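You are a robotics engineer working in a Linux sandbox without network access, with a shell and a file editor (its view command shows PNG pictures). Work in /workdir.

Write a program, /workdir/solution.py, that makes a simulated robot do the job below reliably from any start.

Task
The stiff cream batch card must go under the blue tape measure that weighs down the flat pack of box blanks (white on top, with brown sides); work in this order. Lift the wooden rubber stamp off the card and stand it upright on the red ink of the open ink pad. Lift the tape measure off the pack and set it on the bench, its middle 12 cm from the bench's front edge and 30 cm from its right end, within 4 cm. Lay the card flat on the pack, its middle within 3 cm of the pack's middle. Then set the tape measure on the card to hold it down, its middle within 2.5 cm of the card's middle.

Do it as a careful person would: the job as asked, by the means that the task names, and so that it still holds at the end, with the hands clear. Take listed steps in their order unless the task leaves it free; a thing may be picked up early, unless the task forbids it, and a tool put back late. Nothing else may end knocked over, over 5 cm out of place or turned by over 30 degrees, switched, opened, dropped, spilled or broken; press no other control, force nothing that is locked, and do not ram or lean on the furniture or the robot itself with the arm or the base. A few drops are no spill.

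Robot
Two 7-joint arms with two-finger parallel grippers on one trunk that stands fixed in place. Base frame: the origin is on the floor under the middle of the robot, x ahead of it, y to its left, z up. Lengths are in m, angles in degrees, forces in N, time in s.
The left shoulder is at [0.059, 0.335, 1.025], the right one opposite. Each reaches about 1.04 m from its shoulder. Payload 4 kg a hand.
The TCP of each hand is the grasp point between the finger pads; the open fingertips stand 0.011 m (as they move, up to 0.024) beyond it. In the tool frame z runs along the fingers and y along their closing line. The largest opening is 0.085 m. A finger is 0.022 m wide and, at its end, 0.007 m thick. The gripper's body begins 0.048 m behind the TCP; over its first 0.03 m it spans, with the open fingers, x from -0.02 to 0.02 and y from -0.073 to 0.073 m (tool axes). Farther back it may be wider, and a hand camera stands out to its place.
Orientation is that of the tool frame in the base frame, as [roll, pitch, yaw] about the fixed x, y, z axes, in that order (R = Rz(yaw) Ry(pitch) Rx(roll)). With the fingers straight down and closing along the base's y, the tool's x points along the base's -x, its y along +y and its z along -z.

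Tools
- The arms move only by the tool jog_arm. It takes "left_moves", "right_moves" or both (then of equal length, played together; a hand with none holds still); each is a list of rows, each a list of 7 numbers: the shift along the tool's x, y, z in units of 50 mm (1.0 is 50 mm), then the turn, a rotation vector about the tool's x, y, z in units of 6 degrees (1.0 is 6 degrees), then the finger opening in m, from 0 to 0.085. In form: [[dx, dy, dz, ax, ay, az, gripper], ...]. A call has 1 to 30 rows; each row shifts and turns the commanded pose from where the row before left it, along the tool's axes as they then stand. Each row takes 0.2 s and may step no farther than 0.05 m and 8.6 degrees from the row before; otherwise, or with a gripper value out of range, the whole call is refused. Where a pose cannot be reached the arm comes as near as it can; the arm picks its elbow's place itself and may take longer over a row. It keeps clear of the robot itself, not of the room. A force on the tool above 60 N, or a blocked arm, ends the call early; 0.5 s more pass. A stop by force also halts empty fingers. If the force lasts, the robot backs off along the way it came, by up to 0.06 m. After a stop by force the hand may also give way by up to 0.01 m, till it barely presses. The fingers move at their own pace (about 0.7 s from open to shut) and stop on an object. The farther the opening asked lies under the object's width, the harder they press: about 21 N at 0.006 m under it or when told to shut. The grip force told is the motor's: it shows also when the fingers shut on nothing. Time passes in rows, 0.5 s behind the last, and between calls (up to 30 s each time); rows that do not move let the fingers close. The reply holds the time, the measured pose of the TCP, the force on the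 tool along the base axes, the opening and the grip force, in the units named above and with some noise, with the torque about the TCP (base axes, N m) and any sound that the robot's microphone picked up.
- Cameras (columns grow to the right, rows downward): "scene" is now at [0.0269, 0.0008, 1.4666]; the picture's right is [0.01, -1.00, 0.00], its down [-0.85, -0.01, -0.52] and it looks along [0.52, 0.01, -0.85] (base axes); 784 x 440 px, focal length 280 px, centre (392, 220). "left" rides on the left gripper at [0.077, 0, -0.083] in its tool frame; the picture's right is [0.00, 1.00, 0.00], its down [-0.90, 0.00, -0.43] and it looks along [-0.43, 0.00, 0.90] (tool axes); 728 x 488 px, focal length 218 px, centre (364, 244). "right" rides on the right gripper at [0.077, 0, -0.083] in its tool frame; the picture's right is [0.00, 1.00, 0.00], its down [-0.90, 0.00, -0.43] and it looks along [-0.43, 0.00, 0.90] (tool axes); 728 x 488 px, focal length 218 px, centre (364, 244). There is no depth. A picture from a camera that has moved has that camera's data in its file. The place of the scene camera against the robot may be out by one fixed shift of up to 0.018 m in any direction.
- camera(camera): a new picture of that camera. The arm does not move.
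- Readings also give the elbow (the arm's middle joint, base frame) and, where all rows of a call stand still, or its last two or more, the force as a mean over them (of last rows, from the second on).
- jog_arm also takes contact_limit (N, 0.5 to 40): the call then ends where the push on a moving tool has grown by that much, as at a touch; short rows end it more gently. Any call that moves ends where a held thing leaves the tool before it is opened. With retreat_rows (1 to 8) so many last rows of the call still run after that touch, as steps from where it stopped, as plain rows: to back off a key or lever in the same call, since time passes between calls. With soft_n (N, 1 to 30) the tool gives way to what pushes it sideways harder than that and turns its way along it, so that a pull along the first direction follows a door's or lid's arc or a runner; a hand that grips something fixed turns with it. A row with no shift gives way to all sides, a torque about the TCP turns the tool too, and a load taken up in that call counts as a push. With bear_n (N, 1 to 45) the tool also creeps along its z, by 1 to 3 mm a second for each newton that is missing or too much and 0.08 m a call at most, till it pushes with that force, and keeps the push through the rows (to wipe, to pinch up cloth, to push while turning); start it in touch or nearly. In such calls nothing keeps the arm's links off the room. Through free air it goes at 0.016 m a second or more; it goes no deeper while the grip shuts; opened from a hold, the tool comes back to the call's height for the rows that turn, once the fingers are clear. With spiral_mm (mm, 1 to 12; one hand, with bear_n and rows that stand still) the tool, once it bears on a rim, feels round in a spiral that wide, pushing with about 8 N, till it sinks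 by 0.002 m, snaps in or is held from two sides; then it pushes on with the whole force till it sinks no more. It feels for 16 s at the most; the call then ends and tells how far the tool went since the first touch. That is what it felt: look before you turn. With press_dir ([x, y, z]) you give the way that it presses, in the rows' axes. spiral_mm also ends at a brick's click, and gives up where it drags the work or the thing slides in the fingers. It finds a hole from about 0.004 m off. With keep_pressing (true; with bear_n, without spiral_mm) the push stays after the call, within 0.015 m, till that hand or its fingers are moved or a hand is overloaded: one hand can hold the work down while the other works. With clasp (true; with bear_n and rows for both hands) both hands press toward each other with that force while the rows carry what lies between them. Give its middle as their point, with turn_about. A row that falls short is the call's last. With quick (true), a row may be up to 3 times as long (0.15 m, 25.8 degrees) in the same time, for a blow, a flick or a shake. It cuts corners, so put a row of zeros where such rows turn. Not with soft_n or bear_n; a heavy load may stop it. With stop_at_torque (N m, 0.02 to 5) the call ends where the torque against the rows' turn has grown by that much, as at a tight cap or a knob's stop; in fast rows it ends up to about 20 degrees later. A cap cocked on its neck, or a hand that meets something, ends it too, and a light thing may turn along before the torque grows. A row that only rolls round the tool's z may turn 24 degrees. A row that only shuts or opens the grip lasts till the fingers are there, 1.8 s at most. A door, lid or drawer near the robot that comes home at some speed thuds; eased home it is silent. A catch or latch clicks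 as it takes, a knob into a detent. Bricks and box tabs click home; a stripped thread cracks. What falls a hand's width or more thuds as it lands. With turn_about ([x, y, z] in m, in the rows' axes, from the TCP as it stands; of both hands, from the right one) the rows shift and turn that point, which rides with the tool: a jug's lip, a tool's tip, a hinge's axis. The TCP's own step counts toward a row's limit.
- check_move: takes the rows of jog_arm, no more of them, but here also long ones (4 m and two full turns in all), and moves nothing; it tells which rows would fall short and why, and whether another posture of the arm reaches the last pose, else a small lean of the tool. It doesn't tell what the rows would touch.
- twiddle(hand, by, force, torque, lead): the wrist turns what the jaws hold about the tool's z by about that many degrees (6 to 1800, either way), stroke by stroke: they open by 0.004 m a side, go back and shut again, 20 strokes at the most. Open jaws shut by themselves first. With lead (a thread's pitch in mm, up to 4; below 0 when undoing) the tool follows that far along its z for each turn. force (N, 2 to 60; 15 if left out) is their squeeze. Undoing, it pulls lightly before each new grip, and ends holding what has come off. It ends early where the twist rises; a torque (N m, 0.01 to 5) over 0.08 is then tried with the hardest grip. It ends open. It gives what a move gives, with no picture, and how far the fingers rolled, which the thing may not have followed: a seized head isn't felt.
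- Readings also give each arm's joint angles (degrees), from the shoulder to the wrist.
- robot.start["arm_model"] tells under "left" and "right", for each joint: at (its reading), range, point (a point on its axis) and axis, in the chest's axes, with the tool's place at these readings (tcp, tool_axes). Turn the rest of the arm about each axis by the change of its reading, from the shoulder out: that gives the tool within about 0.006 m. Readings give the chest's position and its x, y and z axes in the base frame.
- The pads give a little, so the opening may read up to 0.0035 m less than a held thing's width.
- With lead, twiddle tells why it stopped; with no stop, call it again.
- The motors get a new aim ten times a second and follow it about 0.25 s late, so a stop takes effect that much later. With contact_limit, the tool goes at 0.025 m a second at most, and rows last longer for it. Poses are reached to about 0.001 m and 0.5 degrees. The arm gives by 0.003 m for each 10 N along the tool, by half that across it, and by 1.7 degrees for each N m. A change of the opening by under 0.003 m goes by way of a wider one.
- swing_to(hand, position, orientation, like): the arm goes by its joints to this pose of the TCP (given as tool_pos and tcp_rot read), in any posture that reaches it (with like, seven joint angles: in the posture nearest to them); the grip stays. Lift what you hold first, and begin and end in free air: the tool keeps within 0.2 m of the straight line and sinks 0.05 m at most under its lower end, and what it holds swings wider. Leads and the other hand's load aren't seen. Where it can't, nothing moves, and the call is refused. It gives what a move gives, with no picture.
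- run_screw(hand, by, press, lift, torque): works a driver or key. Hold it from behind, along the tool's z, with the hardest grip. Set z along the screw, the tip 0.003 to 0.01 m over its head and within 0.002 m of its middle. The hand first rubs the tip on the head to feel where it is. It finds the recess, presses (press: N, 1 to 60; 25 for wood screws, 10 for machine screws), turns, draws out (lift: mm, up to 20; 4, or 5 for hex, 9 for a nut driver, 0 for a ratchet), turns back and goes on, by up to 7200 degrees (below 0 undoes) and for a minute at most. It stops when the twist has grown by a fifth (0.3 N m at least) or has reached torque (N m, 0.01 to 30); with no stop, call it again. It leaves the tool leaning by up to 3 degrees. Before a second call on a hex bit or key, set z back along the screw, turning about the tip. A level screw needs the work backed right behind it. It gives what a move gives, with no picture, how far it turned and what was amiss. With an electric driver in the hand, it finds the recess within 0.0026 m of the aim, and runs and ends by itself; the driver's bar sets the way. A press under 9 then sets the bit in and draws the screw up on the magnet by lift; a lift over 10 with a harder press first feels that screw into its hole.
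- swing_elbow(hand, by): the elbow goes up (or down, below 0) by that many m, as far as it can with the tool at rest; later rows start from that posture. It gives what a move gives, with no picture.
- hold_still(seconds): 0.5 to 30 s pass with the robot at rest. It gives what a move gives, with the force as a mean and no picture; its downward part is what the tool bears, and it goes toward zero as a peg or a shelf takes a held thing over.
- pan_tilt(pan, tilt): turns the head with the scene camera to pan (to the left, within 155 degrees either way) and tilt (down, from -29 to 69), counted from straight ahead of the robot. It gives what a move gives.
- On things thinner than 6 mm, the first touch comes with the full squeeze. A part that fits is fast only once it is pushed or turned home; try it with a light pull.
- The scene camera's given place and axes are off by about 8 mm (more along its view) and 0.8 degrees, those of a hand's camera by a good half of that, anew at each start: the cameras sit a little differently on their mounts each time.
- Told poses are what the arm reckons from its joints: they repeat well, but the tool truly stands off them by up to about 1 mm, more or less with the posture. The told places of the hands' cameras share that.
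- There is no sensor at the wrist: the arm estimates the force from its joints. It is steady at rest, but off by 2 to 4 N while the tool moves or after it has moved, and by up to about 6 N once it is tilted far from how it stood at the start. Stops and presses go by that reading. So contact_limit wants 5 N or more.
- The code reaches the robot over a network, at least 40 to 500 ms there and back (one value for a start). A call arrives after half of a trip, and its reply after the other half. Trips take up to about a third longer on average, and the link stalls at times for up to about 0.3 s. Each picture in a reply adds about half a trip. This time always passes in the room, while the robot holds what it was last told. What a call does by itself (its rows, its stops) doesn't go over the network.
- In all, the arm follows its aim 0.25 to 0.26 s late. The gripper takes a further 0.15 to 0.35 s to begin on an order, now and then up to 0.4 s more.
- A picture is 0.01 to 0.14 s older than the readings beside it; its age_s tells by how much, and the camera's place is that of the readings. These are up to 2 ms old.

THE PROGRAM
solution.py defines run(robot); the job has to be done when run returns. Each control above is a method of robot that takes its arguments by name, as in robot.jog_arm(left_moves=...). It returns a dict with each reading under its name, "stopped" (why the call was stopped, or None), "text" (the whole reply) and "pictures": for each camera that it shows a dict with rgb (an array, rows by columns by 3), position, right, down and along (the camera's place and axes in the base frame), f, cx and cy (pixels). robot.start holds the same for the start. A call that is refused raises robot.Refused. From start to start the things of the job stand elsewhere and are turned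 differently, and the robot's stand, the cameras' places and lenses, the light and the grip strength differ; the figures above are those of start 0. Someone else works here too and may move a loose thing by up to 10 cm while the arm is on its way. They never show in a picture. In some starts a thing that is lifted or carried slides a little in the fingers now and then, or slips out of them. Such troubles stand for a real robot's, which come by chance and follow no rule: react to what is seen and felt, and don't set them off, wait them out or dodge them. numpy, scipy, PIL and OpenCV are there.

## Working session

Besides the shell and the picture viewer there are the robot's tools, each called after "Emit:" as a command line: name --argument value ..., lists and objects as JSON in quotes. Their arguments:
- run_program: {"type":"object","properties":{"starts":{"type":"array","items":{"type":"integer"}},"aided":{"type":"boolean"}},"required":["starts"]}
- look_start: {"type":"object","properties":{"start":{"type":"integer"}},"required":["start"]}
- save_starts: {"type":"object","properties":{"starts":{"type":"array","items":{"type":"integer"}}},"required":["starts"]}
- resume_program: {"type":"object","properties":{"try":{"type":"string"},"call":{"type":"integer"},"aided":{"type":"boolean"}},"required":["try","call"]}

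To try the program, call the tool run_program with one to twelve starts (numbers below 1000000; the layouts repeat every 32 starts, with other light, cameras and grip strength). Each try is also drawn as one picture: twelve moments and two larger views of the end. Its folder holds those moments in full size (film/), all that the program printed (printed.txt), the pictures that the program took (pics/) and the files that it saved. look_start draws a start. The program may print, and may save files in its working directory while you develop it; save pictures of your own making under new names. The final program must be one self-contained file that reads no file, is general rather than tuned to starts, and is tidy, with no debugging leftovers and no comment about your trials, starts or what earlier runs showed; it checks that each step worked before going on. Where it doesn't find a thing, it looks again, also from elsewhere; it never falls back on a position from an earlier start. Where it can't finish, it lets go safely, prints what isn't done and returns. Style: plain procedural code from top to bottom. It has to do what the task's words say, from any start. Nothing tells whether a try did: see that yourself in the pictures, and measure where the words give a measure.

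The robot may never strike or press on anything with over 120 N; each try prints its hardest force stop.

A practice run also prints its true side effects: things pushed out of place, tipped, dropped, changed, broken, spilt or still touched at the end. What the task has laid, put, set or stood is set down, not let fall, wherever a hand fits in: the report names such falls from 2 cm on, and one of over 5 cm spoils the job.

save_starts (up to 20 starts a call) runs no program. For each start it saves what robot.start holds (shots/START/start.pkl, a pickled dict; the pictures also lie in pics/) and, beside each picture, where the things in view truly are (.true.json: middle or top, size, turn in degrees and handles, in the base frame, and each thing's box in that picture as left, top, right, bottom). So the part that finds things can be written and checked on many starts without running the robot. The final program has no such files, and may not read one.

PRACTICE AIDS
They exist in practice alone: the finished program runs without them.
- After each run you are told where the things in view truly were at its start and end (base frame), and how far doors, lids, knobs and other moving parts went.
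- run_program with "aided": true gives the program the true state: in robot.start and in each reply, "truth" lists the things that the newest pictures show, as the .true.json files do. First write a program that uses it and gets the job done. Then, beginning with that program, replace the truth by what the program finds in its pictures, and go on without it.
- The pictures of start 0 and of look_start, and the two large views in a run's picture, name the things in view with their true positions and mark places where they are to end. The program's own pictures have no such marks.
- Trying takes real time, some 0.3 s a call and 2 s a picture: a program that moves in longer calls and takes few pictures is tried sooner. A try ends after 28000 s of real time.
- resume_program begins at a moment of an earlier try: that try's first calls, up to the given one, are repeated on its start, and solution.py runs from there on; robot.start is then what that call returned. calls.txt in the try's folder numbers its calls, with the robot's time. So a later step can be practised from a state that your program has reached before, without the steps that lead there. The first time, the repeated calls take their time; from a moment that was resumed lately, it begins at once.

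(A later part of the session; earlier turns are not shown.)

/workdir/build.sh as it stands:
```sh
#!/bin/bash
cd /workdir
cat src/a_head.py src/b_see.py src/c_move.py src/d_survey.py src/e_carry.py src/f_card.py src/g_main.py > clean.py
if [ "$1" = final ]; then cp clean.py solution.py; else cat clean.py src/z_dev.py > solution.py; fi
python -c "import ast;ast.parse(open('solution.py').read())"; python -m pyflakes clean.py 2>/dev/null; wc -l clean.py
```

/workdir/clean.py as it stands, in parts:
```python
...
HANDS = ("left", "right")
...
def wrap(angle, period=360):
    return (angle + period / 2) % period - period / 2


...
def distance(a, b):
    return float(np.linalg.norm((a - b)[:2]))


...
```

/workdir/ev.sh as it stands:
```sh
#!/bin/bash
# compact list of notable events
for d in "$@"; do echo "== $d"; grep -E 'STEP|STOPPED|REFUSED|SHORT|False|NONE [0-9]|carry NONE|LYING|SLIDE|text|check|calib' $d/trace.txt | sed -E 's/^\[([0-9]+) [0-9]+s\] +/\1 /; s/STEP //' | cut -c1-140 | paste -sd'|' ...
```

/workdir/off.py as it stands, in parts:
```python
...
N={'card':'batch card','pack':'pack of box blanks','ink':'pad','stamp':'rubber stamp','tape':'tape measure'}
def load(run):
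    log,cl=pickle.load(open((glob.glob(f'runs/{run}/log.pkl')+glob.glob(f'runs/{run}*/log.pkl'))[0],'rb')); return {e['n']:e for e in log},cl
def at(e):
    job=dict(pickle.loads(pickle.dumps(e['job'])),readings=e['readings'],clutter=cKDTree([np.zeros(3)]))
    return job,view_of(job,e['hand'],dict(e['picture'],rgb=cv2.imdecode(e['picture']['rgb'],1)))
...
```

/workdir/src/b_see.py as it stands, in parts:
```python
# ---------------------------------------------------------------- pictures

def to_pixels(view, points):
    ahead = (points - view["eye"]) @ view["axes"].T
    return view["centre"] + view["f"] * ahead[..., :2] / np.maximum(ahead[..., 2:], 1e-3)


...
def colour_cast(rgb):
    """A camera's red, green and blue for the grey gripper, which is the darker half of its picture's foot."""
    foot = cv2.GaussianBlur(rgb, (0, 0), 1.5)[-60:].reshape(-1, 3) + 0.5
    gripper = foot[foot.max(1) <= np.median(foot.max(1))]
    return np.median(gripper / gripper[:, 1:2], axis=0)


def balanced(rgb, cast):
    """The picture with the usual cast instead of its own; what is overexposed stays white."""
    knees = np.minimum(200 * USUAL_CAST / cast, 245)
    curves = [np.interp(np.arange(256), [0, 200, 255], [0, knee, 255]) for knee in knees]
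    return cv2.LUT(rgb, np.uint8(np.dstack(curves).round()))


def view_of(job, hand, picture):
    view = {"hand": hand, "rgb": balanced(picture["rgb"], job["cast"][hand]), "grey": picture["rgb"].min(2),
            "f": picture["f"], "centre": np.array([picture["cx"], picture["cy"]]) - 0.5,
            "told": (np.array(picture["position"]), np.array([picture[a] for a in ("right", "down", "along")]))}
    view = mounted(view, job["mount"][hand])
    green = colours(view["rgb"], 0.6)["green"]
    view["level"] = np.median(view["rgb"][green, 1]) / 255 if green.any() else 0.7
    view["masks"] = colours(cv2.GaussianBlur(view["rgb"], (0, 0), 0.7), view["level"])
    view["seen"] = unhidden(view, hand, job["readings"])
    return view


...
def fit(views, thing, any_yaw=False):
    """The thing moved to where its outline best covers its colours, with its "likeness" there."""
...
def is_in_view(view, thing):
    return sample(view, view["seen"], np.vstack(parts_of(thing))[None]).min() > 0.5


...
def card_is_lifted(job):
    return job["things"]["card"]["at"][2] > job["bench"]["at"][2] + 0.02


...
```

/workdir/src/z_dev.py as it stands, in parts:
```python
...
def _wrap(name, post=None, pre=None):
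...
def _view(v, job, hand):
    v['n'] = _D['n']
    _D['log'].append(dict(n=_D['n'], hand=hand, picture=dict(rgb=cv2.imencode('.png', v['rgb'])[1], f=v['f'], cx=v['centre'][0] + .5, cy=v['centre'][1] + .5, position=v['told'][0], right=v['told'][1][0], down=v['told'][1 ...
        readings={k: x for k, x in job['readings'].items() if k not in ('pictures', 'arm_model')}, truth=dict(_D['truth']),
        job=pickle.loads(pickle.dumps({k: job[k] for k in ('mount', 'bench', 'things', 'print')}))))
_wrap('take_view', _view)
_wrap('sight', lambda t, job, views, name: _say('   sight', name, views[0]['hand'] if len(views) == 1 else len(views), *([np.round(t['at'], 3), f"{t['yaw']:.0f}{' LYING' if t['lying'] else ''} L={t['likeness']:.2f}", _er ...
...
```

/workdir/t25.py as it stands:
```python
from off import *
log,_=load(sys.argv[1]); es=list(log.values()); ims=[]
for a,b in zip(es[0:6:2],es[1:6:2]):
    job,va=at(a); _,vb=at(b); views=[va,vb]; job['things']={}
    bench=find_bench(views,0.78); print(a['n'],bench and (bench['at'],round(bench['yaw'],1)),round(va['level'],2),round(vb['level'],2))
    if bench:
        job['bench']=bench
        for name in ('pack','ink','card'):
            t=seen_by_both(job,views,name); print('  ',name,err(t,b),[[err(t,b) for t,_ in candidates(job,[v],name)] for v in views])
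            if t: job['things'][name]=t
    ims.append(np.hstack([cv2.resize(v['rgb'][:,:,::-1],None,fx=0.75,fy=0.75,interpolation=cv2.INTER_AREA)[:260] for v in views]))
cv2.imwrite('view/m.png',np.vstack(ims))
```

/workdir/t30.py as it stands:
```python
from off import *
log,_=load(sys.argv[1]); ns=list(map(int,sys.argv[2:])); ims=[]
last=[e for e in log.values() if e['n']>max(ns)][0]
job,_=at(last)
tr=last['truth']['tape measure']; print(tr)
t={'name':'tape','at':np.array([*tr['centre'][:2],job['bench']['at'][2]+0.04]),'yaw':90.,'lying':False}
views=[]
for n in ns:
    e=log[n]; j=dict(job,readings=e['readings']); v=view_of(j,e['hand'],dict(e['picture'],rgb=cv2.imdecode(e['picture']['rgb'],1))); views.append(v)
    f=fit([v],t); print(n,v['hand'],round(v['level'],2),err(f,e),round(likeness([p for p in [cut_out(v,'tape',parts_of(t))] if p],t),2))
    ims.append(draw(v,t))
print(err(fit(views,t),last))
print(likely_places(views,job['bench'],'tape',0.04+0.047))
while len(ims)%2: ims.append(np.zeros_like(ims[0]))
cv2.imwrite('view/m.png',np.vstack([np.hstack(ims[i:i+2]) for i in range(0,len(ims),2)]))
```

```bash
cd /workdir && python - <<'E'
p='src/b_see.py'; s=open(p).read()
s=s.replace('''pictures

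def to_pixels''','''pictures

USUAL_CAST = np.array([1.04, 1.0, 0.93])        # grey under slightly warm light, which the colour masks allow for


def to_pixels''',1)
open(p,'w').write(s)
p='src/z_dev.py'; s=open(p).read()
s=s.replace("cv2.imencode('.png', v['rgb'])[1]","cv2.imencode('.png', v['raw'])[1]").replace("('mount', 'bench', 'things', 'print')","('mount', 'bench', 'things', 'print', 'cast')")
s=s.replace("_wrap('take_view', _view)","_wrap('view_of', lambda v, job, hand, picture: v.__setitem__('raw', picture['rgb']))\n_wrap('take_view', _view)")
open(p,'w').write(s)
p='off.py'; s=open(p).read()
s=s.replace("""    log,cl=pickle.load(open((glob.glob(f'runs/{run}/log.pkl')+glob.glob(f'runs/{run}*/log.pkl'))[0],'rb')); return""","""    f=(glob.glob(f'runs/{run}/log.pkl')+glob.glob(f'runs/{run}*/log.pkl'))[0]; log,cl=pickle.load(open(f,'rb'))
    if 'cast' not in log[0]['job']:
        cast={h:colour_cast(cv2.imread(f[:-7]+f'pics/000_{h}.png')[:,:,::-1].copy()) for h in HANDS}
        for e in log: e['job']['cast']=cast
    return""")
open(p,'w').write(s)
E
./build.sh && python t30.py 029_start106 3 4 7 9 11 14 16 18
cat > t34.py <<'E'
from off import *
import clean
from multiprocessing import Pool
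cv2.setNumThreads(1)
TG={'raw':None,'1.07':(1.07,1,.91),'1.04':(1.04,1,.93),'1.0':(1.0,1,.98)}
def one(run):
    out=[]
    log,_=load(run); es=[e for e in log.values() if len(e['job']['things'])==5 and 0.08<e['readings'][e['hand']+'_gripper_width']]
    for e in es[::max(len(es)//7,1)]:
        for k,t in TG.items():
            clean.USUAL_CAST=e['job']['cast'][e['hand']] if t is None else np.array(t)
            job,v=at(e)
            for n,th in job['things'].items():
                tr=e['truth'].get(N[n])
                if not tr or distance(th['at'],np.array(tr.get('centre',tr.get('top'))))>0.008 or not is_in_view(v,th): continue
                if n=='card' and card_is_lifted(job) or np.linalg.norm(v['eye']-th['at'])>0.55: continue
                f=fit([v],th); out.append((run,e['n'],n,k,f['likeness'],distance(f['at'],np.array(tr.get('centre',tr.get('top')))),abs(wrap(f['yaw']-tr['yaw']+(90 if n=='pack' else 0),180)),job['cast'][e['hand']][0]/job['cast'][e['hand']][2]))
    return out
if __name__=='__main__':
    sts={r[0] for r in pickle.load(open('cast.pkl','rb'))}
    runs=[sorted(glob.glob(f'runs/*_start{s}/log.pkl'))[-1].split('/')[1] for s in sts if glob.glob(f'runs/*_start{s}/log.pkl')]
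    res=sum(Pool(2).map(one,runs,1),[]); pickle.dump(res,open('wb.pkl','wb'))
    for n in N:
        for k in TG:
            a=np.array([r[4:] for r in res if r[2]==n and r[3]==k]); w=a[:,3]>1.25; c=a[:,3]<1.08
            print(f"{n:6s}{k:5s}{len(a)} L mean {a[:,0].mean():.3f} p5 {np.percentile(a[:,0],5):.2f} <.5 {(a[:,0]<.5).sum()} <.72 {(a[:,0]<.72).sum()} warm {a[w,0].mean():.3f} cold {a[c,0].mean():.3f} | err {1000*a[:,1].mean():.2f} p95 {1000*np.percentile(a[:,1],95):.1f} | yaw {a[:,2].mean():.2f} p95 {np.percentile(a[:,2],95):.1f}")
E
time OMP_NUM_THREADS=1 python t34.py
```

```text
1462 clean.py
{'name': 'tape measure', 'centre': [0.65, 0.16, 0.853], 'size': [0.072, 0.032, 0.067], 'yaw': -90.0, 'tilt': 1, 'foot_top_z': [0.82, 0.887]}
3 left 0.65 tape 0.82 [-2  0] 3 0.78
4 right 0.67 tape 0.68 [ 1 -6] -6 0.55
7 left 0.68 tape 0.79 [ 1 -7] -4 0.63
9 left 0.72 tape 0.79 [ -4 -13] 5 0.42
11 left 0.7 tape 0.74 [ 0 -8] 1 0.54
14 right 0.71 tape 0.00 [0 0] 0 0.0
16 right 0.7 tape 0.00 [  0 -26] -0 0.0
18 right 0.65 tape 0.77 [  0 -13] -8 0.47
tape 0.61 [ 0 -6] -3
[array([0.65 , 0.148, 0.866]), array([0.822, 0.15 , 0.866]), array([0.754, 0.547, 0.866]), array([0.827, 0.238, 0.866]), array([0.887, 0.654, 0.866]), array([ 1.008, -0.107,  0.866]), array([0.837, 0.45 , 0.866]), array([ 0.783, -0.213,  0.866])][ WARN:0@4.808] global loadsave.cpp:275 findDecoder imread_('runs/012_start7/pics/000_left.png'): can't open/read file: check file path/integrity
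[ WARN:0@32.238] global loadsave.cpp:275 findDecoder imread_('runs/025_start63/pics/000_left.png'): can't open/read file: check file path/integrity
[ WARN:0@32.317] global loadsave.cpp:275 findDecoder imread_('runs/021_start64/pics/000_left.png'): can't open/read file: check file path/integrity
multiprocessing.pool.RemoteTraceback: 
"""
Traceback (most recent call last):
  File "/workdir/t34.py", line 8, in one
    log,_=load(run); es=[e for e in log.values() if len(e['job']['things'])==5 and 0.08<e['readings'][e['hand']+'_gripper_width']]
          ~~~~^^^^^
  File "/workdir/off.py", line 9, in load
    cast={h:colour_cast(cv2.imread(f[:-7]+f'pics/000_{h}.png')[:,:,::-1].copy()) for h in HANDS}
                        ~~~~~~~~~~~~~~~~~~~~~~~~~~~~~~~~~~~~~~^^^^^^^^^^
TypeError: 'NoneType' object is not subscriptable
"""

The above exception was the direct cause of the following exception:

Traceback (most recent call last):
  File "/workdir/t34.py", line 22, in <module>
    res=sum(Pool(2).map(one,runs,1),[]); pickle.dump(res,open('wb.pkl','wb'))
            ~~~~~~~~~~~^^^^^^^^^^^^
TypeError: 'NoneType' object is not subscriptable

real	1m2.776s
user	1m50.648s
sys	0m6.662s
```

```bash
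cd /workdir && sed -i "s#cv2.imread(f\[:-7\]+f'pics/000_{h}.png')#cv2.imread(glob.glob('runs/*_start'+f.split('/')[1].split('start')[1]+f'/pics/000_{h}.png')[0])#" off.py && time OMP_NUM_THREADS=1 python t34.py
```

```text
card  raw  102 L mean 0.946 p5 0.82 <.5 0 <.72 0 warm 0.952 cold 0.915 | err 1.63 p95 3.2 | yaw 0.30 p95 0.7
card  1.07 102 L mean 0.948 p5 0.85 <.5 0 <.72 0 warm 0.932 cold 0.941 | err 1.63 p95 3.2 | yaw 0.30 p95 0.7
card  1.04 102 L mean 0.937 p5 0.82 <.5 0 <.72 0 warm 0.923 cold 0.931 | err 1.64 p95 3.2 | yaw 0.30 p95 0.7
card  1.0  102 L mean 0.922 p5 0.80 <.5 0 <.72 1 warm 0.912 cold 0.915 | err 1.64 p95 3.2 | yaw 0.29 p95 0.7
pack  raw  132 L mean 0.949 p5 0.85 <.5 1 <.72 1 warm 0.960 cold 0.948 | err 2.04 p95 4.4 | yaw 0.36 p95 0.9
pack  1.07 132 L mean 0.956 p5 0.85 <.5 0 <.72 0 warm 0.952 cold 0.963 | err 2.06 p95 4.4 | yaw 0.36 p95 0.9
pack  1.04 132 L mean 0.949 p5 0.85 <.5 0 <.72 0 warm 0.945 cold 0.958 | err 2.16 p95 4.7 | yaw 0.35 p95 0.9
pack  1.0  132 L mean 0.913 p5 0.81 <.5 3 <.72 3 warm 0.903 cold 0.944 | err 2.47 p95 5.3 | yaw 0.39 p95 1.1
ink   raw  211 L mean 0.931 p5 0.78 <.5 0 <.72 3 warm 0.916 cold 0.903 | err 2.86 p95 6.0 | yaw 0.64 p95 1.6
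ink   1.07 211 L mean 0.933 p5 0.77 <.5 0 <.72 3 warm 0.912 cold 0.921 | err 2.81 p95 6.2 | yaw 0.60 p95 1.6
ink   1.04 211 L mean 0.929 p5 0.74 <.5 0 <.72 8 warm 0.914 cold 0.909 | err 2.75 p95 6.0 | yaw 0.60 p95 1.5
ink   1.0  211 L mean 0.918 p5 0.70 <.5 1 <.72 18 warm 0.909 cold 0.897 | err 2.64 p95 5.8 | yaw 0.55 p95 1.3
stamp raw  183 L mean 0.960 p5 0.87 <.5 0 <.72 2 warm 0.950 cold 0.968 | err 2.17 p95 4.4 | yaw 0.64 p95 2.1
stamp 1.07 183 L mean 0.956 p5 0.85 <.5 0 <.72 2 warm 0.926 cold 0.979 | err 2.15 p95 4.1 | yaw 0.66 p95 2.5
stamp 1.04 183 L mean 0.948 p5 0.82 <.5 1 <.72 2 warm 0.918 cold 0.976 | err 2.18 p95 4.1 | yaw 0.72 p95 2.7
stamp 1.0  183 L mean 0.912 p5 0.75 <.5 3 <.72 8 warm 0.872 cold 0.959 | err 2.22 p95 4.9 | yaw 0.87 p95 3.1
tape  raw  153 L mean 0.818 p5 0.70 <.5 1 <.72 13 warm 0.827 cold 0.730 | err 2.68 p95 7.1 | yaw 2.30 p95 8.2
tape  1.07 153 L mean 0.818 p5 0.71 <.5 1 <.72 10 warm 0.821 cold 0.741 | err 2.71 p95 7.1 | yaw 2.30 p95 7.9
tape  1.04 153 L mean 0.814 p5 0.71 <.5 1 <.72 14 warm 0.818 cold 0.737 | err 2.79 p95 7.3 | yaw 2.37 p95 7.8
tape  1.0  153 L mean 0.805 p5 0.70 <.5 1 <.72 14 warm 0.808 cold 0.732 | err 2.78 p95 7.2 | yaw 2.39 p95 7.9
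real	0m58.893s
user	1m48.523s
sys	0m5.644s
```

View /workdir/view/m.png

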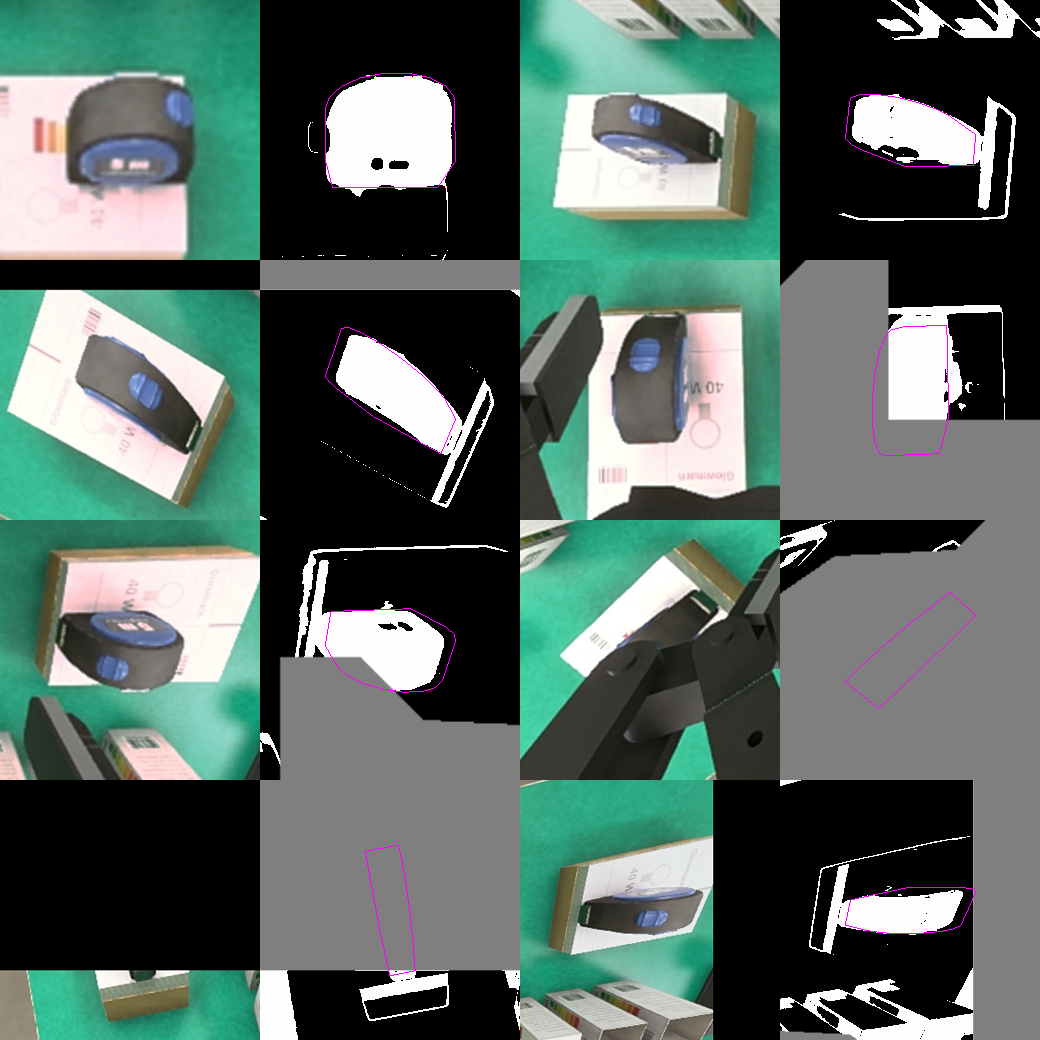

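```bash
cd /workdir && python - <<'E'
p='src/b_see.py'; s=open(p).read()
old=s[s.index('def balanced('):s.index('def view_of(')]
s=s.replace(old,'''def balanced(rgb, cast):
    """The picture with the usual cast instead of its own; an overexposed channel stays the brightest."""
    scaled = np.minimum(rgb * USUAL_CAST / cast, 255)
    return np.uint8(np.where(rgb > 245, scaled.max(2, keepdims=True), scaled).round())


''').replace('[1.04, 1.0, 0.93]','[1.07, 1.0, 0.91]')
open(p,'w').write(s)
E
./build.sh && sed -i "s/^TG=.*/TG={'raw':None,'1.07':(1.07,1,.91),'1.09':(1.09,1,.89)}/" t34.py && OMP_NUM_THREADS=1 python t34.py; python t30.py 029_start106 3 4 7 9 11 14 16 18 | head -10
```

```text
1461 clean.py
card  raw  102 L mean 0.946 p5 0.82 <.5 0 <.72 0 warm 0.952 cold 0.915 | err 1.63 p95 3.2 | yaw 0.30 p95 0.7
card  1.07 102 L mean 0.948 p5 0.85 <.5 0 <.72 0 warm 0.927 cold 0.944 | err 1.64 p95 3.2 | yaw 0.30 p95 0.7
card  1.09 102 L mean 0.955 p5 0.86 <.5 0 <.72 0 warm 0.936 cold 0.950 | err 1.63 p95 3.2 | yaw 0.29 p95 0.7
pack  raw  132 L mean 0.949 p5 0.85 <.5 1 <.72 1 warm 0.960 cold 0.948 | err 2.04 p95 4.4 | yaw 0.36 p95 0.9
pack  1.07 132 L mean 0.956 p5 0.85 <.5 0 <.72 0 warm 0.951 cold 0.963 | err 2.05 p95 4.4 | yaw 0.36 p95 0.9
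pack  1.09 132 L mean 0.961 p5 0.86 <.5 0 <.72 0 warm 0.956 cold 0.965 | err 1.99 p95 4.2 | yaw 0.35 p95 0.8
ink   raw  211 L mean 0.931 p5 0.78 <.5 0 <.72 3 warm 0.916 cold 0.903 | err 2.86 p95 6.0 | yaw 0.64 p95 1.6
ink   1.07 211 L mean 0.932 p5 0.77 <.5 0 <.72 4 warm 0.909 cold 0.923 | err 2.81 p95 6.2 | yaw 0.60 p95 1.6
ink   1.09 211 L mean 0.933 p5 0.80 <.5 0 <.72 3 warm 0.907 cold 0.923 | err 2.89 p95 6.4 | yaw 0.62 p95 1.7
stamp raw  183 L mean 0.960 p5 0.87 <.5 0 <.72 2 warm 0.950 cold 0.968 | err 2.17 p95 4.4 | yaw 0.64 p95 2.1
stamp 1.07 183 L mean 0.955 p5 0.85 <.5 1 <.72 2 warm 0.918 cold 0.981 | err 2.16 p95 4.1 | yaw 0.66 p95 2.3
stamp 1.09 183 L mean 0.962 p5 0.86 <.5 0 <.72 2 warm 0.933 cold 0.981 | err 2.15 p95 4.2 | yaw 0.67 p95 2.3
tape  raw  153 L mean 0.818 p5 0.70 <.5 1 <.72 13 warm 0.827 cold 0.730 | err 2.68 p95 7.1 | yaw 2.30 p95 8.2
tape  1.07 153 L mean 0.818 p5 0.72 <.5 1 <.72 9 warm 0.824 cold 0.740 | err 2.71 p95 7.1 | yaw 2.30 p95 7.9
tape  1.09 153 L mean 0.821 p5 0.71 <.5 1 <.72 10 warm 0.827 cold 0.739 | err 2.65 p95 6.8 | yaw 2.23 p95 7.5
{'name': 'tape measure', 'centre': [0.65, 0.16, 0.853], 'size': [0.072, 0.032, 0.067], 'yaw': -90.0, 'tilt': 1, 'foot_top_z': [0.82, 0.887]}
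3 left 0.65 tape 0.83 [-2  1] 3 0.79
4 right 0.67 tape 0.68 [ 1 -6] -7 0.55
7 left 0.68 tape 0.80 [ 1 -7] -4 0.62
9 left 0.72 tape 0.79 [ -7 -13] 9 0.24
11 left 0.7 tape 0.77 [-1 -8] 0 0.55
14 right 0.71 tape 0.00 [0 0] 0 0.0
16 right 0.7 tape 0.00 [  0 -25] 0 0.0
18 right 0.65 tape 0.79 [  0 -13] -8 0.46
tape 0.61 [ 0 -6] -3
```

```bash
cd /workdir && sed -i 's/\[1.07, 1.0, 0.91\]/[1.08, 1.0, 0.9]/' src/b_see.py && ./build.sh && python - <<'E'
import pickle
for r in pickle.load(open('wb.pkl','rb')):
    if r[4]<0.62 and r[3]!='raw': print(r[:4],round(r[4],2),round(r[5]*1000))
E
```

```text
1461 clean.py
('015_start49', 70, 'ink', '1.07') 0.54 1
('015_start49', 70, 'stamp', '1.07') 0.48 2
('015_start49', 70, 'ink', '1.09') 0.58 1
('015_start49', 70, 'stamp', '1.09') 0.55 2
('025_start63', 313, 'tape', '1.07') 0.0 2
('025_start63', 313, 'tape', '1.09') 0.0 2
('027_start85', 139, 'tape', '1.07') 0.58 3
('027_start85', 139, 'tape', '1.09') 0.58 3
```

Emit:
run_program --starts '[106,234,255,214,313,273,203,275,222,297]' --aided true

```text
start 106: the program ran to its end; ended at 373 s after 204 calls; force stops 0; side effects: none; picture: runs/036_start106/film.png
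truly, at the start (base frame, m): rubber stamp middle [0.59, -0.08, 0.82], turned -90.0 degrees; pad top [0.792, -0.28, 0.794], turned -69.0 degrees; tape measure middle [0.65, 0.16, 0.853], turned -90.0 degrees; checking bench top top [0.64, 0.25, 0.78], turned -90.0 degrees; batch card middle [0.59, -0.08, 0.78], turned -90.0 degrees; pack of box blanks middle [0.65, 0.2, 0.8], turned 0.0 degrees; sample box flap middle [0.817, 0.08, 0.876], turned to -0.0 degrees (shut 0.0, open 150.0); ink pad middle [0.826, -0.267, 0.788], turned -69.0 degrees; sample box middle [0.82, 0.08, 0.828], turned -90.0 degrees
truly, at the end (base frame, m): rubber stamp middle [0.791, -0.279, 0.833], turned -67.0 degrees; pad top [0.792, -0.28, 0.794], turned -69.0 degrees; tape measure middle [0.648, 0.186, 0.854], turned -122.0 degrees; checking bench top top [0.64, 0.25, 0.78], turned -90.0 degrees; batch card middle [0.649, 0.182, 0.82], turned -91.0 degrees; pack of box blanks middle [0.65, 0.2, 0.8], turned 0.0 degrees; light bulb middle [0.819, 0.427, 0.83], turned -70.0 degrees; light bulb middle [0.819, 0.489, 0.83], turned -90.0 degrees; light bulb middle [0.819, 0.551, 0.83], turned -110.0 degrees
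truly, parts that move: sample box flap turns from 0 (shut) to 150 (open) degrees: -0 at the start, -0 to -0 on the way, -0 at the end; empty bulb box flap turns from 0 (shut) to 150 (open) degrees: 125 at the start, 125 to 125 on the way, 125 at the end; empty bulb box flap turns from 0 (shut) to 150 (open) degrees: 125 at the start, 125 to 125 on the way, 125 at the end; empty bulb box flap turns from 0 (shut) to 150 (open) degrees: 125 at the start, 125 to 125 on the way, 125 at the end; print button slides from 0 (shut) to 4 (open) mm: -0 at the start, -0 to -0 on the way, -0 at the end; spray bottle trigger turns from 0 (shut) to 20 (open) degrees: -0 at the start, -0 to -0 on the way, -0 at the end; voltage dial turns from 0 (shut) to 120 (open) degrees: 60 at the start, 60 to 60 on the way, 60 at the end
Done.
6 steps [204 372s] END cpu 39

start 234: the program ran to its end; ended at 348 s after 206 calls; force stops 0; side effects: none; picture: runs/036_start234/film.png
truly, at the start (base frame, m): rubber stamp middle [0.59, -0.08, 0.82], turned -90.0 degrees; pad top [0.792, -0.28, 0.794], turned -69.0 degrees; tape measure middle [0.65, 0.16, 0.853], turned -90.0 degrees; checking bench top top [0.64, 0.25, 0.78], turned -90.0 degrees; batch card middle [0.59, -0.08, 0.78], turned -90.0 degrees; pack of box blanks middle [0.65, 0.2, 0.8], turned 0.0 degrees
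truly, at the end (base frame, m): rubber stamp middle [0.792, -0.283, 0.833], turned -68.0 degrees; pad top [0.792, -0.28, 0.794], turned -69.0 degrees; tape measure middle [0.664, 0.199, 0.854], turned -120.0 degrees; checking bench top top [0.64, 0.25, 0.78], turned -90.0 degrees; batch card middle [0.662, 0.197, 0.82], turned -90.0 degrees; pack of box blanks middle [0.65, 0.2, 0.8], turned 0.0 degrees; light bulb middle [0.819, 0.427, 0.83], turned -70.0 degrees; light bulb middle [0.819, 0.489, 0.83], turned -90.0 degrees; light bulb middle [0.819, 0.551, 0.83], turned -110.0 degrees
truly, parts that move: sample box flap turns from 0 (shut) to 150 (open) degrees: -0 at the start, -0 to -0 on the way, -0 at the end; empty bulb box flap turns from 0 (shut) to 150 (open) degrees: 125 at the start, 125 to 125 on the way, 125 at the end; empty bulb box flap turns from 0 (shut) to 150 (open) degrees: 125 at the start, 125 to 125 on the way, 125 at the end; spray bottle trigger turns from 0 (shut) to 20 (open) degrees: -0 at the start, -0 to -0 on the way, -0 at the end; empty bulb box flap turns from 0 (shut) to 150 (open) degrees: 125 at the start, 125 to 125 on the way, 125 at the end; print button slides from 0 (shut) to 4 (open) mm: -0 at the start, -0 to -0 on the way, -0 at the end; voltage dial turns from 0 (shut) to 120 (open) degrees: 60 at the start, 60 to 60 on the way, 60 at the end
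Done.
6 steps [206 348s] END cpu 37

start 255: the program ran to its end; ended at 379 s after 235 calls; force stops 0; side effects: none; picture: runs/036_start255/film.png
truly, at the start (base frame, m): rubber stamp middle [0.64, -0.03, 0.82], turned -90.0 degrees; pad top [0.822, -0.17, 0.794], turned 21.0 degrees; tape measure middle [0.7, 0.21, 0.853], turned -90.0 degrees; checking bench top top [0.69, 0.3, 0.78], turned -90.0 degrees; batch card middle [0.64, -0.03, 0.78], turned -90.0 degrees; pack of box blanks middle [0.7, 0.25, 0.8], turned 0.0 degrees
truly, at the end (base frame, m): rubber stamp middle [0.825, -0.171, 0.833], turned -158.0 degrees; pad top [0.822, -0.17, 0.794], turned 21.0 degrees; tape measure middle [0.702, 0.235, 0.854], turned -60.0 degrees; checking bench top top [0.69, 0.3, 0.78], turned -90.0 degrees; batch card middle [0.701, 0.239, 0.82], turned -90.0 degrees; pack of box blanks middle [0.7, 0.25, 0.8], turned 0.0 degrees
truly, parts that move: sample box flap turns from 0 (shut) to 150 (open) degrees: -0 at the start, -0 to -0 on the way, -0 at the end; empty bulb box flap turns from 0 (shut) to 150 (open) degrees: 125 at the start, 125 to 125 on the way, 125 at the end; empty bulb box flap turns from 0 (shut) to 150 (open) degrees: 125 at the start, 125 to 125 on the way, 125 at the end; empty bulb box flap turns from 0 (shut) to 150 (open) degrees: 125 at the start, 125 to 125 on the way, 125 at the end; spray bottle trigger turns from 0 (shut) to 20 (open) degrees: -0 at the start, -0 to -0 on the way, -0 at the end; print button slides from 0 (shut) to 4 (open) mm: -0 at the start, -0 to -0 on the way, -0 at the end; voltage dial turns from 0 (shut) to 120 (open) degrees: 60 at the start, 60 to 60 on the way, 60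 at the end
Done.
7 steps [235 379s] END cpu 38

start 214: the program ran to its end; ended at 334 s after 209 calls; force stops 0; side effects: none; picture: runs/036_start214/film.png
truly, at the start (base frame, m): rubber stamp middle [0.64, 0.02, 0.82], turned -90.0 degrees; pad top [0.775, -0.058, 0.794], turned -146.0 degrees; tape measure middle [0.7, 0.26, 0.853], turned -90.0 degrees; checking bench top top [0.69, 0.35, 0.78], turned -90.0 degrees; batch card middle [0.64, 0.02, 0.78], turned -90.0 degrees; pack of box blanks middle [0.7, 0.3, 0.8], turned 0.0 degrees; ink pad middle [0.795, -0.088, 0.788], turned -146.0 degrees
truly, at the end (base frame, m): rubber stamp middle [0.774, -0.057, 0.833], turned -146.0 degrees; pad top [0.775, -0.058, 0.794], turned -146.0 degrees; tape measure middle [0.7, 0.284, 0.854], turned -30.0 degrees; checking bench top top [0.69, 0.35, 0.78], turned -90.0 degrees; batch card middle [0.701, 0.285, 0.82], turned -90.0 degrees; pack of box blanks middle [0.7, 0.3, 0.8], turned 0.0 degrees
truly, parts that move: sample box flap turns from 0 (shut) to 150 (open) degrees: -0 at the start, -0 to -0 on the way, -0 at the end; empty bulb box flap turns from 0 (shut) to 150 (open) degrees: 125 at the start, 125 to 125 on the way, 125 at the end; empty bulb box flap turns from 0 (shut) to 150 (open) degrees: 125 at the start, 125 to 125 on the way, 125 at the end; empty bulb box flap turns from 0 (shut) to 150 (open) degrees: 125 at the start, 125 to 125 on the way, 125 at the end; print button slides from 0 (shut) to 4 (open) mm: -0 at the start, -0 to -0 on the way, -0 at the end; printer lid turns from 0 (shut) to 100 (open) degrees: -0 at the start, -0 to -0 on the way, -0 at the end; voltage dial turns from 0 (shut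) to 120 (open) degrees: 60 at the start, 60 to 60 on the way, 60 at the end
Done.
6 steps [209 334s] END cpu 37

start 313: the program ran to its end; ended at 323 s after 207 calls; force stops 0; side effects: none; picture: runs/036_start313/film.png
truly, at the start (base frame, m): rubber stamp middle [0.64, -0.03, 0.82], turned -90.0 degrees; pad top [0.755, -0.095, 0.794], turned -119.0 degrees; tape measure middle [0.7, 0.21, 0.853], turned -90.0 degrees; batch card middle [0.64, -0.03, 0.78], turned -90.0 degrees; pack of box blanks middle [0.7, 0.25, 0.8], turned 0.0 degrees
truly, at the end (base frame, m): rubber stamp middle [0.755, -0.095, 0.833], turned -119.0 degrees; pad top [0.755, -0.095, 0.794], turned -119.0 degrees; tape measure middle [0.703, 0.233, 0.854], turned -30.0 degrees; checking bench top top [0.69, 0.3, 0.78], turned -90.0 degrees; batch card middle [0.701, 0.235, 0.82], turned -90.0 degrees; pack of box blanks middle [0.7, 0.25, 0.8], turned 0.0 degrees
truly, parts that move: sample box flap turns from 0 (shut) to 150 (open) degrees: -0 at the start, -0 to -0 on the way, -0 at the end; empty bulb box flap turns from 0 (shut) to 150 (open) degrees: 125 at the start, 125 to 125 on the way, 125 at the end; empty bulb box flap turns from 0 (shut) to 150 (open) degrees: 125 at the start, 125 to 125 on the way, 125 at the end; empty bulb box flap turns from 0 (shut) to 150 (open) degrees: 125 at the start, 125 to 125 on the way, 125 at the end; voltage dial turns from 0 (shut) to 120 (open) degrees: 60 at the start, 60 to 60 on the way, 60 at the end; print button slides from 0 (shut) to 4 (open) mm: -0 at the start, -0 to -0 on the way, -0 at the end
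Done.
6 steps [207 323s] END cpu 37

start 273: the program ran to its end; ended at 353 s after 209 calls; force stops 0; side effects: none; picture: runs/036_start273/film.png
truly, at the start (base frame, m): rubber stamp middle [0.59, -0.08, 0.82], turned -90.0 degrees; pad top [0.748, -0.058, 0.794], turned -163.0 degrees; tape measure middle [0.65, 0.16, 0.853], turned -90.0 degrees; checking bench top top [0.64, 0.25, 0.78], turned -90.0 degrees; batch card middle [0.59, -0.08, 0.78], turned -90.0 degrees; pack of box blanks middle [0.65, 0.2, 0.8], turned 0.0 degrees; sample box flap middle [0.817, 0.08, 0.876], turned to -0.0 degrees (shut 0.0, open 150.0)
truly, at the end (base frame, m): rubber stamp middle [0.749, -0.058, 0.833], turned -161.0 degrees; pad top [0.748, -0.058, 0.794], turned -163.0 degrees; tape measure middle [0.652, 0.185, 0.854], turned -120.0 degrees; checking bench top top [0.64, 0.25, 0.78], turned -90.0 degrees; batch card middle [0.652, 0.184, 0.82], turned -90.0 degrees; pack of box blanks middle [0.65, 0.2, 0.8], turned 0.0 degrees; light bulb middle [0.819, 0.427, 0.83], turned -70.0 degrees; light bulb middle [0.819, 0.489, 0.83], turned -90.0 degrees; light bulb middle [0.819, 0.551, 0.83], turned -110.0 degrees
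truly, parts that move: sample box flap turns from 0 (shut) to 150 (open) degrees: -0 at the start, -0 to -0 on the way, -0 at the end; empty bulb box flap turns from 0 (shut) to 150 (open) degrees: 125 at the start, 125 to 125 on the way, 125 at the end; empty bulb box flap turns from 0 (shut) to 150 (open) degrees: 125 at the start, 125 to 125 on the way, 125 at the end; empty bulb box flap turns from 0 (shut) to 150 (open) degrees: 125 at the start, 125 to 125 on the way, 125 at the end; print button slides from 0 (shut) to 4 (open) mm: -0 at the start, -0 to -0 on the way, -0 at the end; spray bottle trigger turns from 0 (shut) to 20 (open) degrees: -0 at the start, -0 to -0 on the way, -0 at the end
Done.
7 steps [209 353s] END cpu 39

start 203: the program ran to its end; ended at 395 s after 216 calls; force stops 0; side effects: none; picture: runs/036_start203/film.png
truly, at the start (base frame, m): rubber stamp middle [0.59, 0.02, 0.82], turned -90.0 degrees; pad top [0.866, -0.106, 0.794], turned 85.0 degrees; tape measure middle [0.65, 0.26, 0.853], turned -90.0 degrees; checking bench top top [0.64, 0.35, 0.78], turned -90.0 degrees; batch card middle [0.59, 0.02, 0.78], turned -90.0 degrees; pack of box blanks middle [0.65, 0.3, 0.8], turned 0.0 degrees; sample box flap middle [0.817, 0.18, 0.876], turned to -0.0 degrees (shut 0.0, open 150.0); empty bulb box flap middle [0.863, 0.26, 0.901], turned to 125.0 degrees (shut 0.0, open 150.0); empty bulb box middle [0.82, 0.26, 0.828], turned -90.0 degrees; sample box middle [0.82, 0.18, 0.828], turned -90.0 degrees; empty bulb box flap middle [0.863, 0.34, 0.901], turned to 125.0 degrees (shut 0.0, open 150.0); empty bulb box middle [0.82, 0.34, 0.828], turned -90.0 degrees
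truly, at the end (base frame, m): rubber stamp middle [0.87, -0.103, 0.833], turned -91.0 degrees; pad top [0.866, -0.106, 0.794], turned 85.0 degrees; tape measure middle [0.653, 0.284, 0.854], turned -60.0 degrees; checking bench top top [0.64, 0.35, 0.78], turned -90.0 degrees; batch card middle [0.653, 0.286, 0.82], turned -90.0 degrees; pack of box blanks middle [0.65, 0.3, 0.8], turned 0.0 degrees; light bulb middle [0.819, 0.527, 0.83], turned -70.0 degrees; empty bulb box flap middle [0.863, 0.34, 0.901], turned to 125.0 degrees (shut 0.0, open 150.0); empty bulb box middle [0.82, 0.34, 0.828], turned -90.0 degrees
truly, parts that move: sample box flap turns from 0 (shut) to 150 (open) degrees: -0 at the start, -0 to -0 on the way, -0 at the end; empty bulb box flap turns from 0 (shut) to 150 (open) degrees: 125 at the start, 125 to 125 on the way, 125 at the end; empty bulb box flap turns from 0 (shut) to 150 (open) degrees: 125 at the start, 125 to 125 on the way, 125 at the end; empty bulb box flap turns from 0 (shut) to 150 (open) degrees: 125 at the start, 125 to 125 on the way, 125 at the end; print button slides from 0 (shut) to 4 (open) mm: -0 at the start, -0 to -0 on the way, -0 at the end; voltage dial turns from 0 (shut) to 120 (open) degrees: 60 at the start, 60 to 60 on the way, 60 at the end
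Done.
6 steps [216 395s] END cpu 39

start 275: the program ran to its end; ended at 57 s after 34 calls; force stops 0; side effects: none; picture: runs/036_start275/film.png
truly, at the start (base frame, m): rubber stamp middle [0.64, 0.02, 0.82], turned -90.0 degrees; pad top [0.798, -0.006, 0.794], turned -168.0 degrees; tape measure middle [0.7, 0.26, 0.853], turned -90.0 degrees; checking bench top top [0.69, 0.35, 0.78], turned -90.0 degrees; batch card middle [0.64, 0.02, 0.78], turned -90.0 degrees; pack of box blanks middle [0.7, 0.3, 0.8], turned 0.0 degrees; empty bulb box middle [0.87, 0.34, 0.828], turned -90.0 degrees; sample box flap middle [0.867, 0.18, 0.876], turned to -0.0 degrees (shut 0.0, open 150.0); empty bulb box flap middle [0.913, 0.34, 0.901], turned to 125.0 degrees (shut 0.0, open 150.0); empty bulb box middle [0.87, 0.26, 0.828], turned -90.0 degrees; empty bulb box flap middle [0.913, 0.26, 0.901], turned to 125.0 degrees (shut 0.0, open 150.0); sample box middle [0.87, 0.18, 0.828], turned -90.0 degrees; light bulb middle [0.869, 0.527, 0.83], turned -70.0 degrees
truly, at the end (base frame, m): rubber stamp middle [0.64, 0.02, 0.82], turned -90.0 degrees; pad top [0.798, -0.006, 0.794], turned -168.0 degrees; tape measure middle [0.7, 0.26, 0.853], turned -90.0 degrees; checking bench top top [0.69, 0.35, 0.78], turned -90.0 degrees; batch card middle [0.64, 0.02, 0.78], turned -90.0 degrees; pack of box blanks middle [0.7, 0.3, 0.8], turned 0.0 degrees
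truly, parts that move: sample box flap turns from 0 (shut) to 150 (open) degrees: -0 at the start, -0 to -0 on the way, -0 at the end; empty bulb box flap turns from 0 (shut) to 150 (open) degrees: 125 at the start, 125 to 125 on the way, 125 at the end; empty bulb box flap turns from 0 (shut) to 150 (open) degrees: 125 at the start, 125 to 125 on the way, 125 at the end
Stopped: cannot make out the bench and the things on it
Not done: the stamp on the ink; the card on the pack; the tape measure on the card.
0 steps [34 57s] END cpu 6

start 222: the program ran to its end; ended at 379 s after 208 calls; force stops 0; side effects: none; picture: runs/036_start222/film.png
truly, at the start (base frame, m): rubber stamp middle [0.59, 0.02, 0.82], turned -90.0 degrees; pad top [0.716, -0.139, 0.794], turned -135.0 degrees; tape measure middle [0.65, 0.26, 0.853], turned -90.0 degrees; checking bench top top [0.64, 0.35, 0.78], turned -90.0 degrees; batch card middle [0.59, 0.02, 0.78], turned -90.0 degrees; pack of box blanks middle [0.65, 0.3, 0.8], turned 0.0 degrees; sample box flap middle [0.817, 0.18, 0.876], turned to -0.0 degrees (shut 0.0, open 150.0); empty bulb box flap middle [0.863, 0.26, 0.901], turned to 125.0 degrees (shut 0.0, open 150.0); empty bulb box middle [0.82, 0.26, 0.828], turned -90.0 degrees; sample box middle [0.82, 0.18, 0.828], turned -90.0 degrees; empty bulb box flap middle [0.863, 0.34, 0.901], turned to 125.0 degrees (shut 0.0, open 150.0); empty bulb box middle [0.82, 0.34, 0.828], turned -90.0 degrees; ink pad middle [0.742, -0.165, 0.788], turned -135.0 degrees
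truly, at the end (base frame, m): rubber stamp middle [0.719, -0.138, 0.833], turned -136.0 degrees; pad top [0.716, -0.139, 0.794], turned -135.0 degrees; tape measure middle [0.649, 0.284, 0.854], turned -60.0 degrees; checking bench top top [0.64, 0.35, 0.78], turned -90.0 degrees; batch card middle [0.648, 0.286, 0.82], turned -90.0 degrees; pack of box blanks middle [0.65, 0.3, 0.8], turned 0.0 degrees; light bulb middle [0.819, 0.527, 0.83], turned -70.0 degrees; empty bulb box flap middle [0.863, 0.34, 0.901], turned to 125.0 degrees (shut 0.0, open 150.0); empty bulb box middle [0.82, 0.34, 0.828], turned -90.0 degrees
truly, parts that move: sample box flap turns from 0 (shut) to 150 (open) degrees: -0 at the start, -0 to -0 on the way, -0 at the end; empty bulb box flap turns from 0 (shut) to 150 (open) degrees: 125 at the start, 125 to 125 on the way, 125 at the end; empty bulb box flap turns from 0 (shut) to 150 (open) degrees: 125 at the start, 125 to 125 on the way, 125 at the end; empty bulb box flap turns from 0 (shut) to 150 (open) degrees: 125 at the start, 125 to 125 on the way, 125 at the end; print button slides from 0 (shut) to 4 (open) mm: -0 at the start, -0 to -0 on the way, -0 at the end; spray bottle trigger turns from 0 (shut) to 20 (open) degrees: -0 at the start, -0 to -0 on the way, -0 at the end; voltage dial turns from 0 (shut) to 120 (open) degrees: 60 at the start, 60 to 60 on the way, 60 at the end
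Done.
6 steps [208 379s] END cpu 38

start 297: the program ran to its end; ended at 419 s after 208 calls; force stops 0; side effects: none; picture: runs/036_start297/film.png
truly, at the start (base frame, m): rubber stamp middle [0.64, -0.08, 0.82], turned -90.0 degrees; pad top [0.884, -0.248, 0.794], turned -50.0 degrees; tape measure middle [0.7, 0.16, 0.853], turned -90.0 degrees; checking bench top top [0.69, 0.25, 0.78], turned -90.0 degrees; batch card middle [0.64, -0.08, 0.78], turned -90.0 degrees; pack of box blanks middle [0.7, 0.2, 0.8], turned 0.0 degrees; sample box flap middle [0.867, 0.08, 0.876], turned to -0.0 degrees (shut 0.0, open 150.0); empty bulb box middle [0.87, 0.16, 0.828], turned -90.0 degrees; empty bulb box middle [0.87, 0.24, 0.828], turned -90.0 degrees; empty bulb box flap middle [0.913, 0.16, 0.901], turned to 125.0 degrees (shut 0.0, open 150.0); empty bulb box flap middle [0.913, 0.24, 0.901], turned to 125.0 degrees (shut 0.0, open 150.0); sample box middle [0.87, 0.08, 0.828], turned -90.0 degrees
truly, at the end (base frame, m): rubber stamp middle [0.881, -0.25, 0.833], turned -52.0 degrees; pad top [0.884, -0.248, 0.794], turned -50.0 degrees; tape measure middle [0.701, 0.187, 0.854], turned -120.0 degrees; checking bench top top [0.69, 0.25, 0.78], turned -90.0 degrees; batch card middle [0.7, 0.184, 0.82], turned -90.0 degrees; pack of box blanks middle [0.7, 0.2, 0.8], turned 0.0 degrees
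truly, parts that move: sample box flap turns from 0 (shut) to 150 (open) degrees: -0 at the start, -0 to -0 on the way, -0 at the end; empty bulb box flap turns from 0 (shut) to 150 (open) degrees: 125 at the start, 125 to 125 on the way, 125 at the end; empty bulb box flap turns from 0 (shut) to 150 (open) degrees: 125 at the start, 125 to 125 on the way, 125 at the end; print button slides from 0 (shut) to 4 (open) mm: -0 at the start, -0 to -0 on the way, -0 at the end; empty bulb box flap turns from 0 (shut) to 150 (open) degrees: 125 at the start, 125 to 125 on the way, 125 at the end; voltage dial turns from 0 (shut) to 120 (open) degrees: 60 at the start, 60 to 60 on the way, 60 at the end
Done.
6 steps [208 418s] END cpu 38
```

```bash
cd /workdir && cat runs/036_start275/trace.txt | cut -c1-200; python t25.py 036_start275 | cut -c1-260; ./ev.sh runs/036_start255 runs/036_start273 | cut -c1-600
```

```text
[1 0s]    text ['left hand out of reach, approached as far as the arm can: row 8 (row 8: joint 6, 7 at its end (1 is at the shoulder); short by 0.007 m and 7.0 degrees)']
[2 2s]    text ['left hand out of reach, approached as far as the arm can: row 1 (row 1: joint 6, 7 at its end (1 is at the shoulder); short by 0.005 m and 6.0 degrees)']
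[2 3s] TRAVEL SHORT left [0.44 0.2  1.1 ] [180. -32.   0.] at [0.509 0.306 1.056] [44. -8.  0.] [  40.   55.  105.   77.  -56.  117. -176.]
[6 9s]    text ['left hand out of reach, approached as far as the arm can: row 2 (row 2: joint 6, 7 at its end (1 is at the shoulder); short by 0.004 m and 7.0 degrees)']
[7 12s]    text ['left hand out of reach, approached as far as the arm can: row 1 (row 1: joint 6, 7 at its end (1 is at the shoulder); short by 0.003 m and 6.0 degrees)']
[7 12s] TRAVEL SHORT left [0.44 0.25 1.1 ] [205. -40.   0.] at [0.507 0.307 1.056] [44. -7. -0.] [  40.   55.  106.   78.  -56.  117. -176.]
[11 14s]    text ['left hand out of reach, approached as far as the arm can: row 2 (row 2: joint 6, 7 at its end (1 is at the shoulder); short by 0.005 m and 7.0 degrees)']
[12 17s]    text ['left hand out of reach, approached as far as the arm can: row 1 (row 1: joint 6, 7 at its end (1 is at the shoulder); short by 0.004 m and 5.0 degrees)']
[12 18s] TRAVEL SHORT left [0.44 0.3  1.1 ] [155. -25.   0.] at [0.505 0.308 1.055] [45. -7. -0.] [  40.   55.  106.   78.  -57.  117. -176.]
[16 20s]    text ['left hand out of reach, approached as far as the arm can: row 2 (row 2: joint 6, 7 at its end (1 is at the shoulder); short by 0.007 m and 7.0 degrees)']
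[17 23s]    text ['left hand out of reach, approached as far as the arm can: row 1 (row 1: joint 6, 7 at its end (1 is at the shoulder); short by 0.006 m and 6.0 degrees)']
[17 23s] TRAVEL SHORT left [0.44 0.2  1.1 ] [180. -32.   0.] at [0.503 0.308 1.054] [45. -8. -1.] [  40.   55.  106.   79.  -57.  117. -176.]
[21 26s]    text ['left hand out of reach, approached as far as the arm can: row 2 (row 2: joint 6, 7 at its end (1 is at the shoulder); short by 0.004 m and 7.0 degrees)']
[22 28s]    text ['left hand out of reach, approached as far as the arm can: row 1 (row 1: joint 6, 7 at its end (1 is at the shoulder); short by 0.003 m and 6.0 degrees)']
[22 29s] TRAVEL SHORT left [0.44 0.25 1.1 ] [205. -40.   0.] at [0.503 0.308 1.054] [46. -8. -1.] [  40.   55.  106.   79.  -57.  117. -176.]
[26 31s]    text ['left hand out of reach, approached as far as the arm can: row 2 (row 2: joint 6, 7 at its end (1 is at the shoulder); short by 0.005 m and 7.0 degrees)']
[27 33s]    text ['left hand out of reach, approached as far as the arm can: row 1 (row 1: joint 6, 7 at its end (1 is at the shoulder); short by 0.004 m and 5.0 degrees)']
[27 34s] TRAVEL SHORT left [0.44 0.3  1.1 ] [155. -25.   0.] at [0.5   0.309 1.052] [47. -7. -1.] [  41.   56.  108.   81.  -57.  117. -175.]
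[31 37s]    text ['left hand out of reach, approached as far as the arm can: row 2 (row 2: joint 6, 7 at its end (1 is at the shoulder); short by 0.007 m and 7.0 degrees)']
[32 39s]    text ['left hand out of reach, approached as far as the arm can: row 1 (row 1: joint 6, 7 at its end (1 is at the shoulder); short by 0.005 m and 5.0 degrees)']
[32 40s] TRAVEL SHORT left [0.47 0.42 1.08] [140. -40.   0.] at [0.498 0.312 1.051] [48. -8. -2.] [  40.   56.  108.   81.  -57.  117. -175.]
[33 55s]    swing left True [-26.   6.  16. 107. -46.  68. 101.]
[34 57s] END cpu 6
4 (array([ 0.548, -0.503,  0.78 ]), np.float64(-0.5)) 0.62 0.68
   pack NONE [[], ['pack 1.00 [12 14] 0']]
   ink ink 0.77 [6 4] -2 [['ink 0.89 [ -2 -10] -1'], ['ink 0.77 [6 4] -2']]
   card card 1.00 [6 6] -0 [['card 0.99 [-1 -8] -1'], ['card 1.00 [6 6] -0', 'card 0.64 [ 63 365] -10']]
9 (array([ 0.551, -0.503,  0.78 ]), np.float64(0.2)) 0.64 0.64
   pack NONE [[], []]
   ink ink 0.91 [  0 -10] -1 [['ink 0.91 [  0 -10] -1'], ['ink 0.72 [6 7] -1']]
   card card 0.99 [-1 -8] -1 [['card 0.99 [-1 -8] -1'], ['card 1.00 [7 8] 0']]
14 (array([ 0.549, -0.501,  0.78 ]), np.float64(-0.5)) 0.62 0.69
   pack NONE [[], []]
   ink ink 0.91 [ -1 -10] -2 [['ink 0.91 [ -1 -10] -2'], []]
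   card card 0.98 [-1 -8] -1 [['card 0.98 [-1 -8] -1'], ['card 1.00 [7 8] 0']]
== runs/036_start255
18 calib 18 0.83 z 0.7801|18 stand_stamp_on_ink|54 set_tape_aside|102 push_card_to_edge|117 lift_card_onto_pack|139 push_card_onto_pack|154 set_tape_on_card|175 set_tape_on_card
== runs/036_start273
18 calib 21 1.0 z 0.7768|18 stand_stamp_on_ink|52 set_tape_aside|96 push_card_to_edge|105 push_card_to_edge|120 lift_card_onto_pack|142 push_card_onto_pack|157 set_tape_on_card
```

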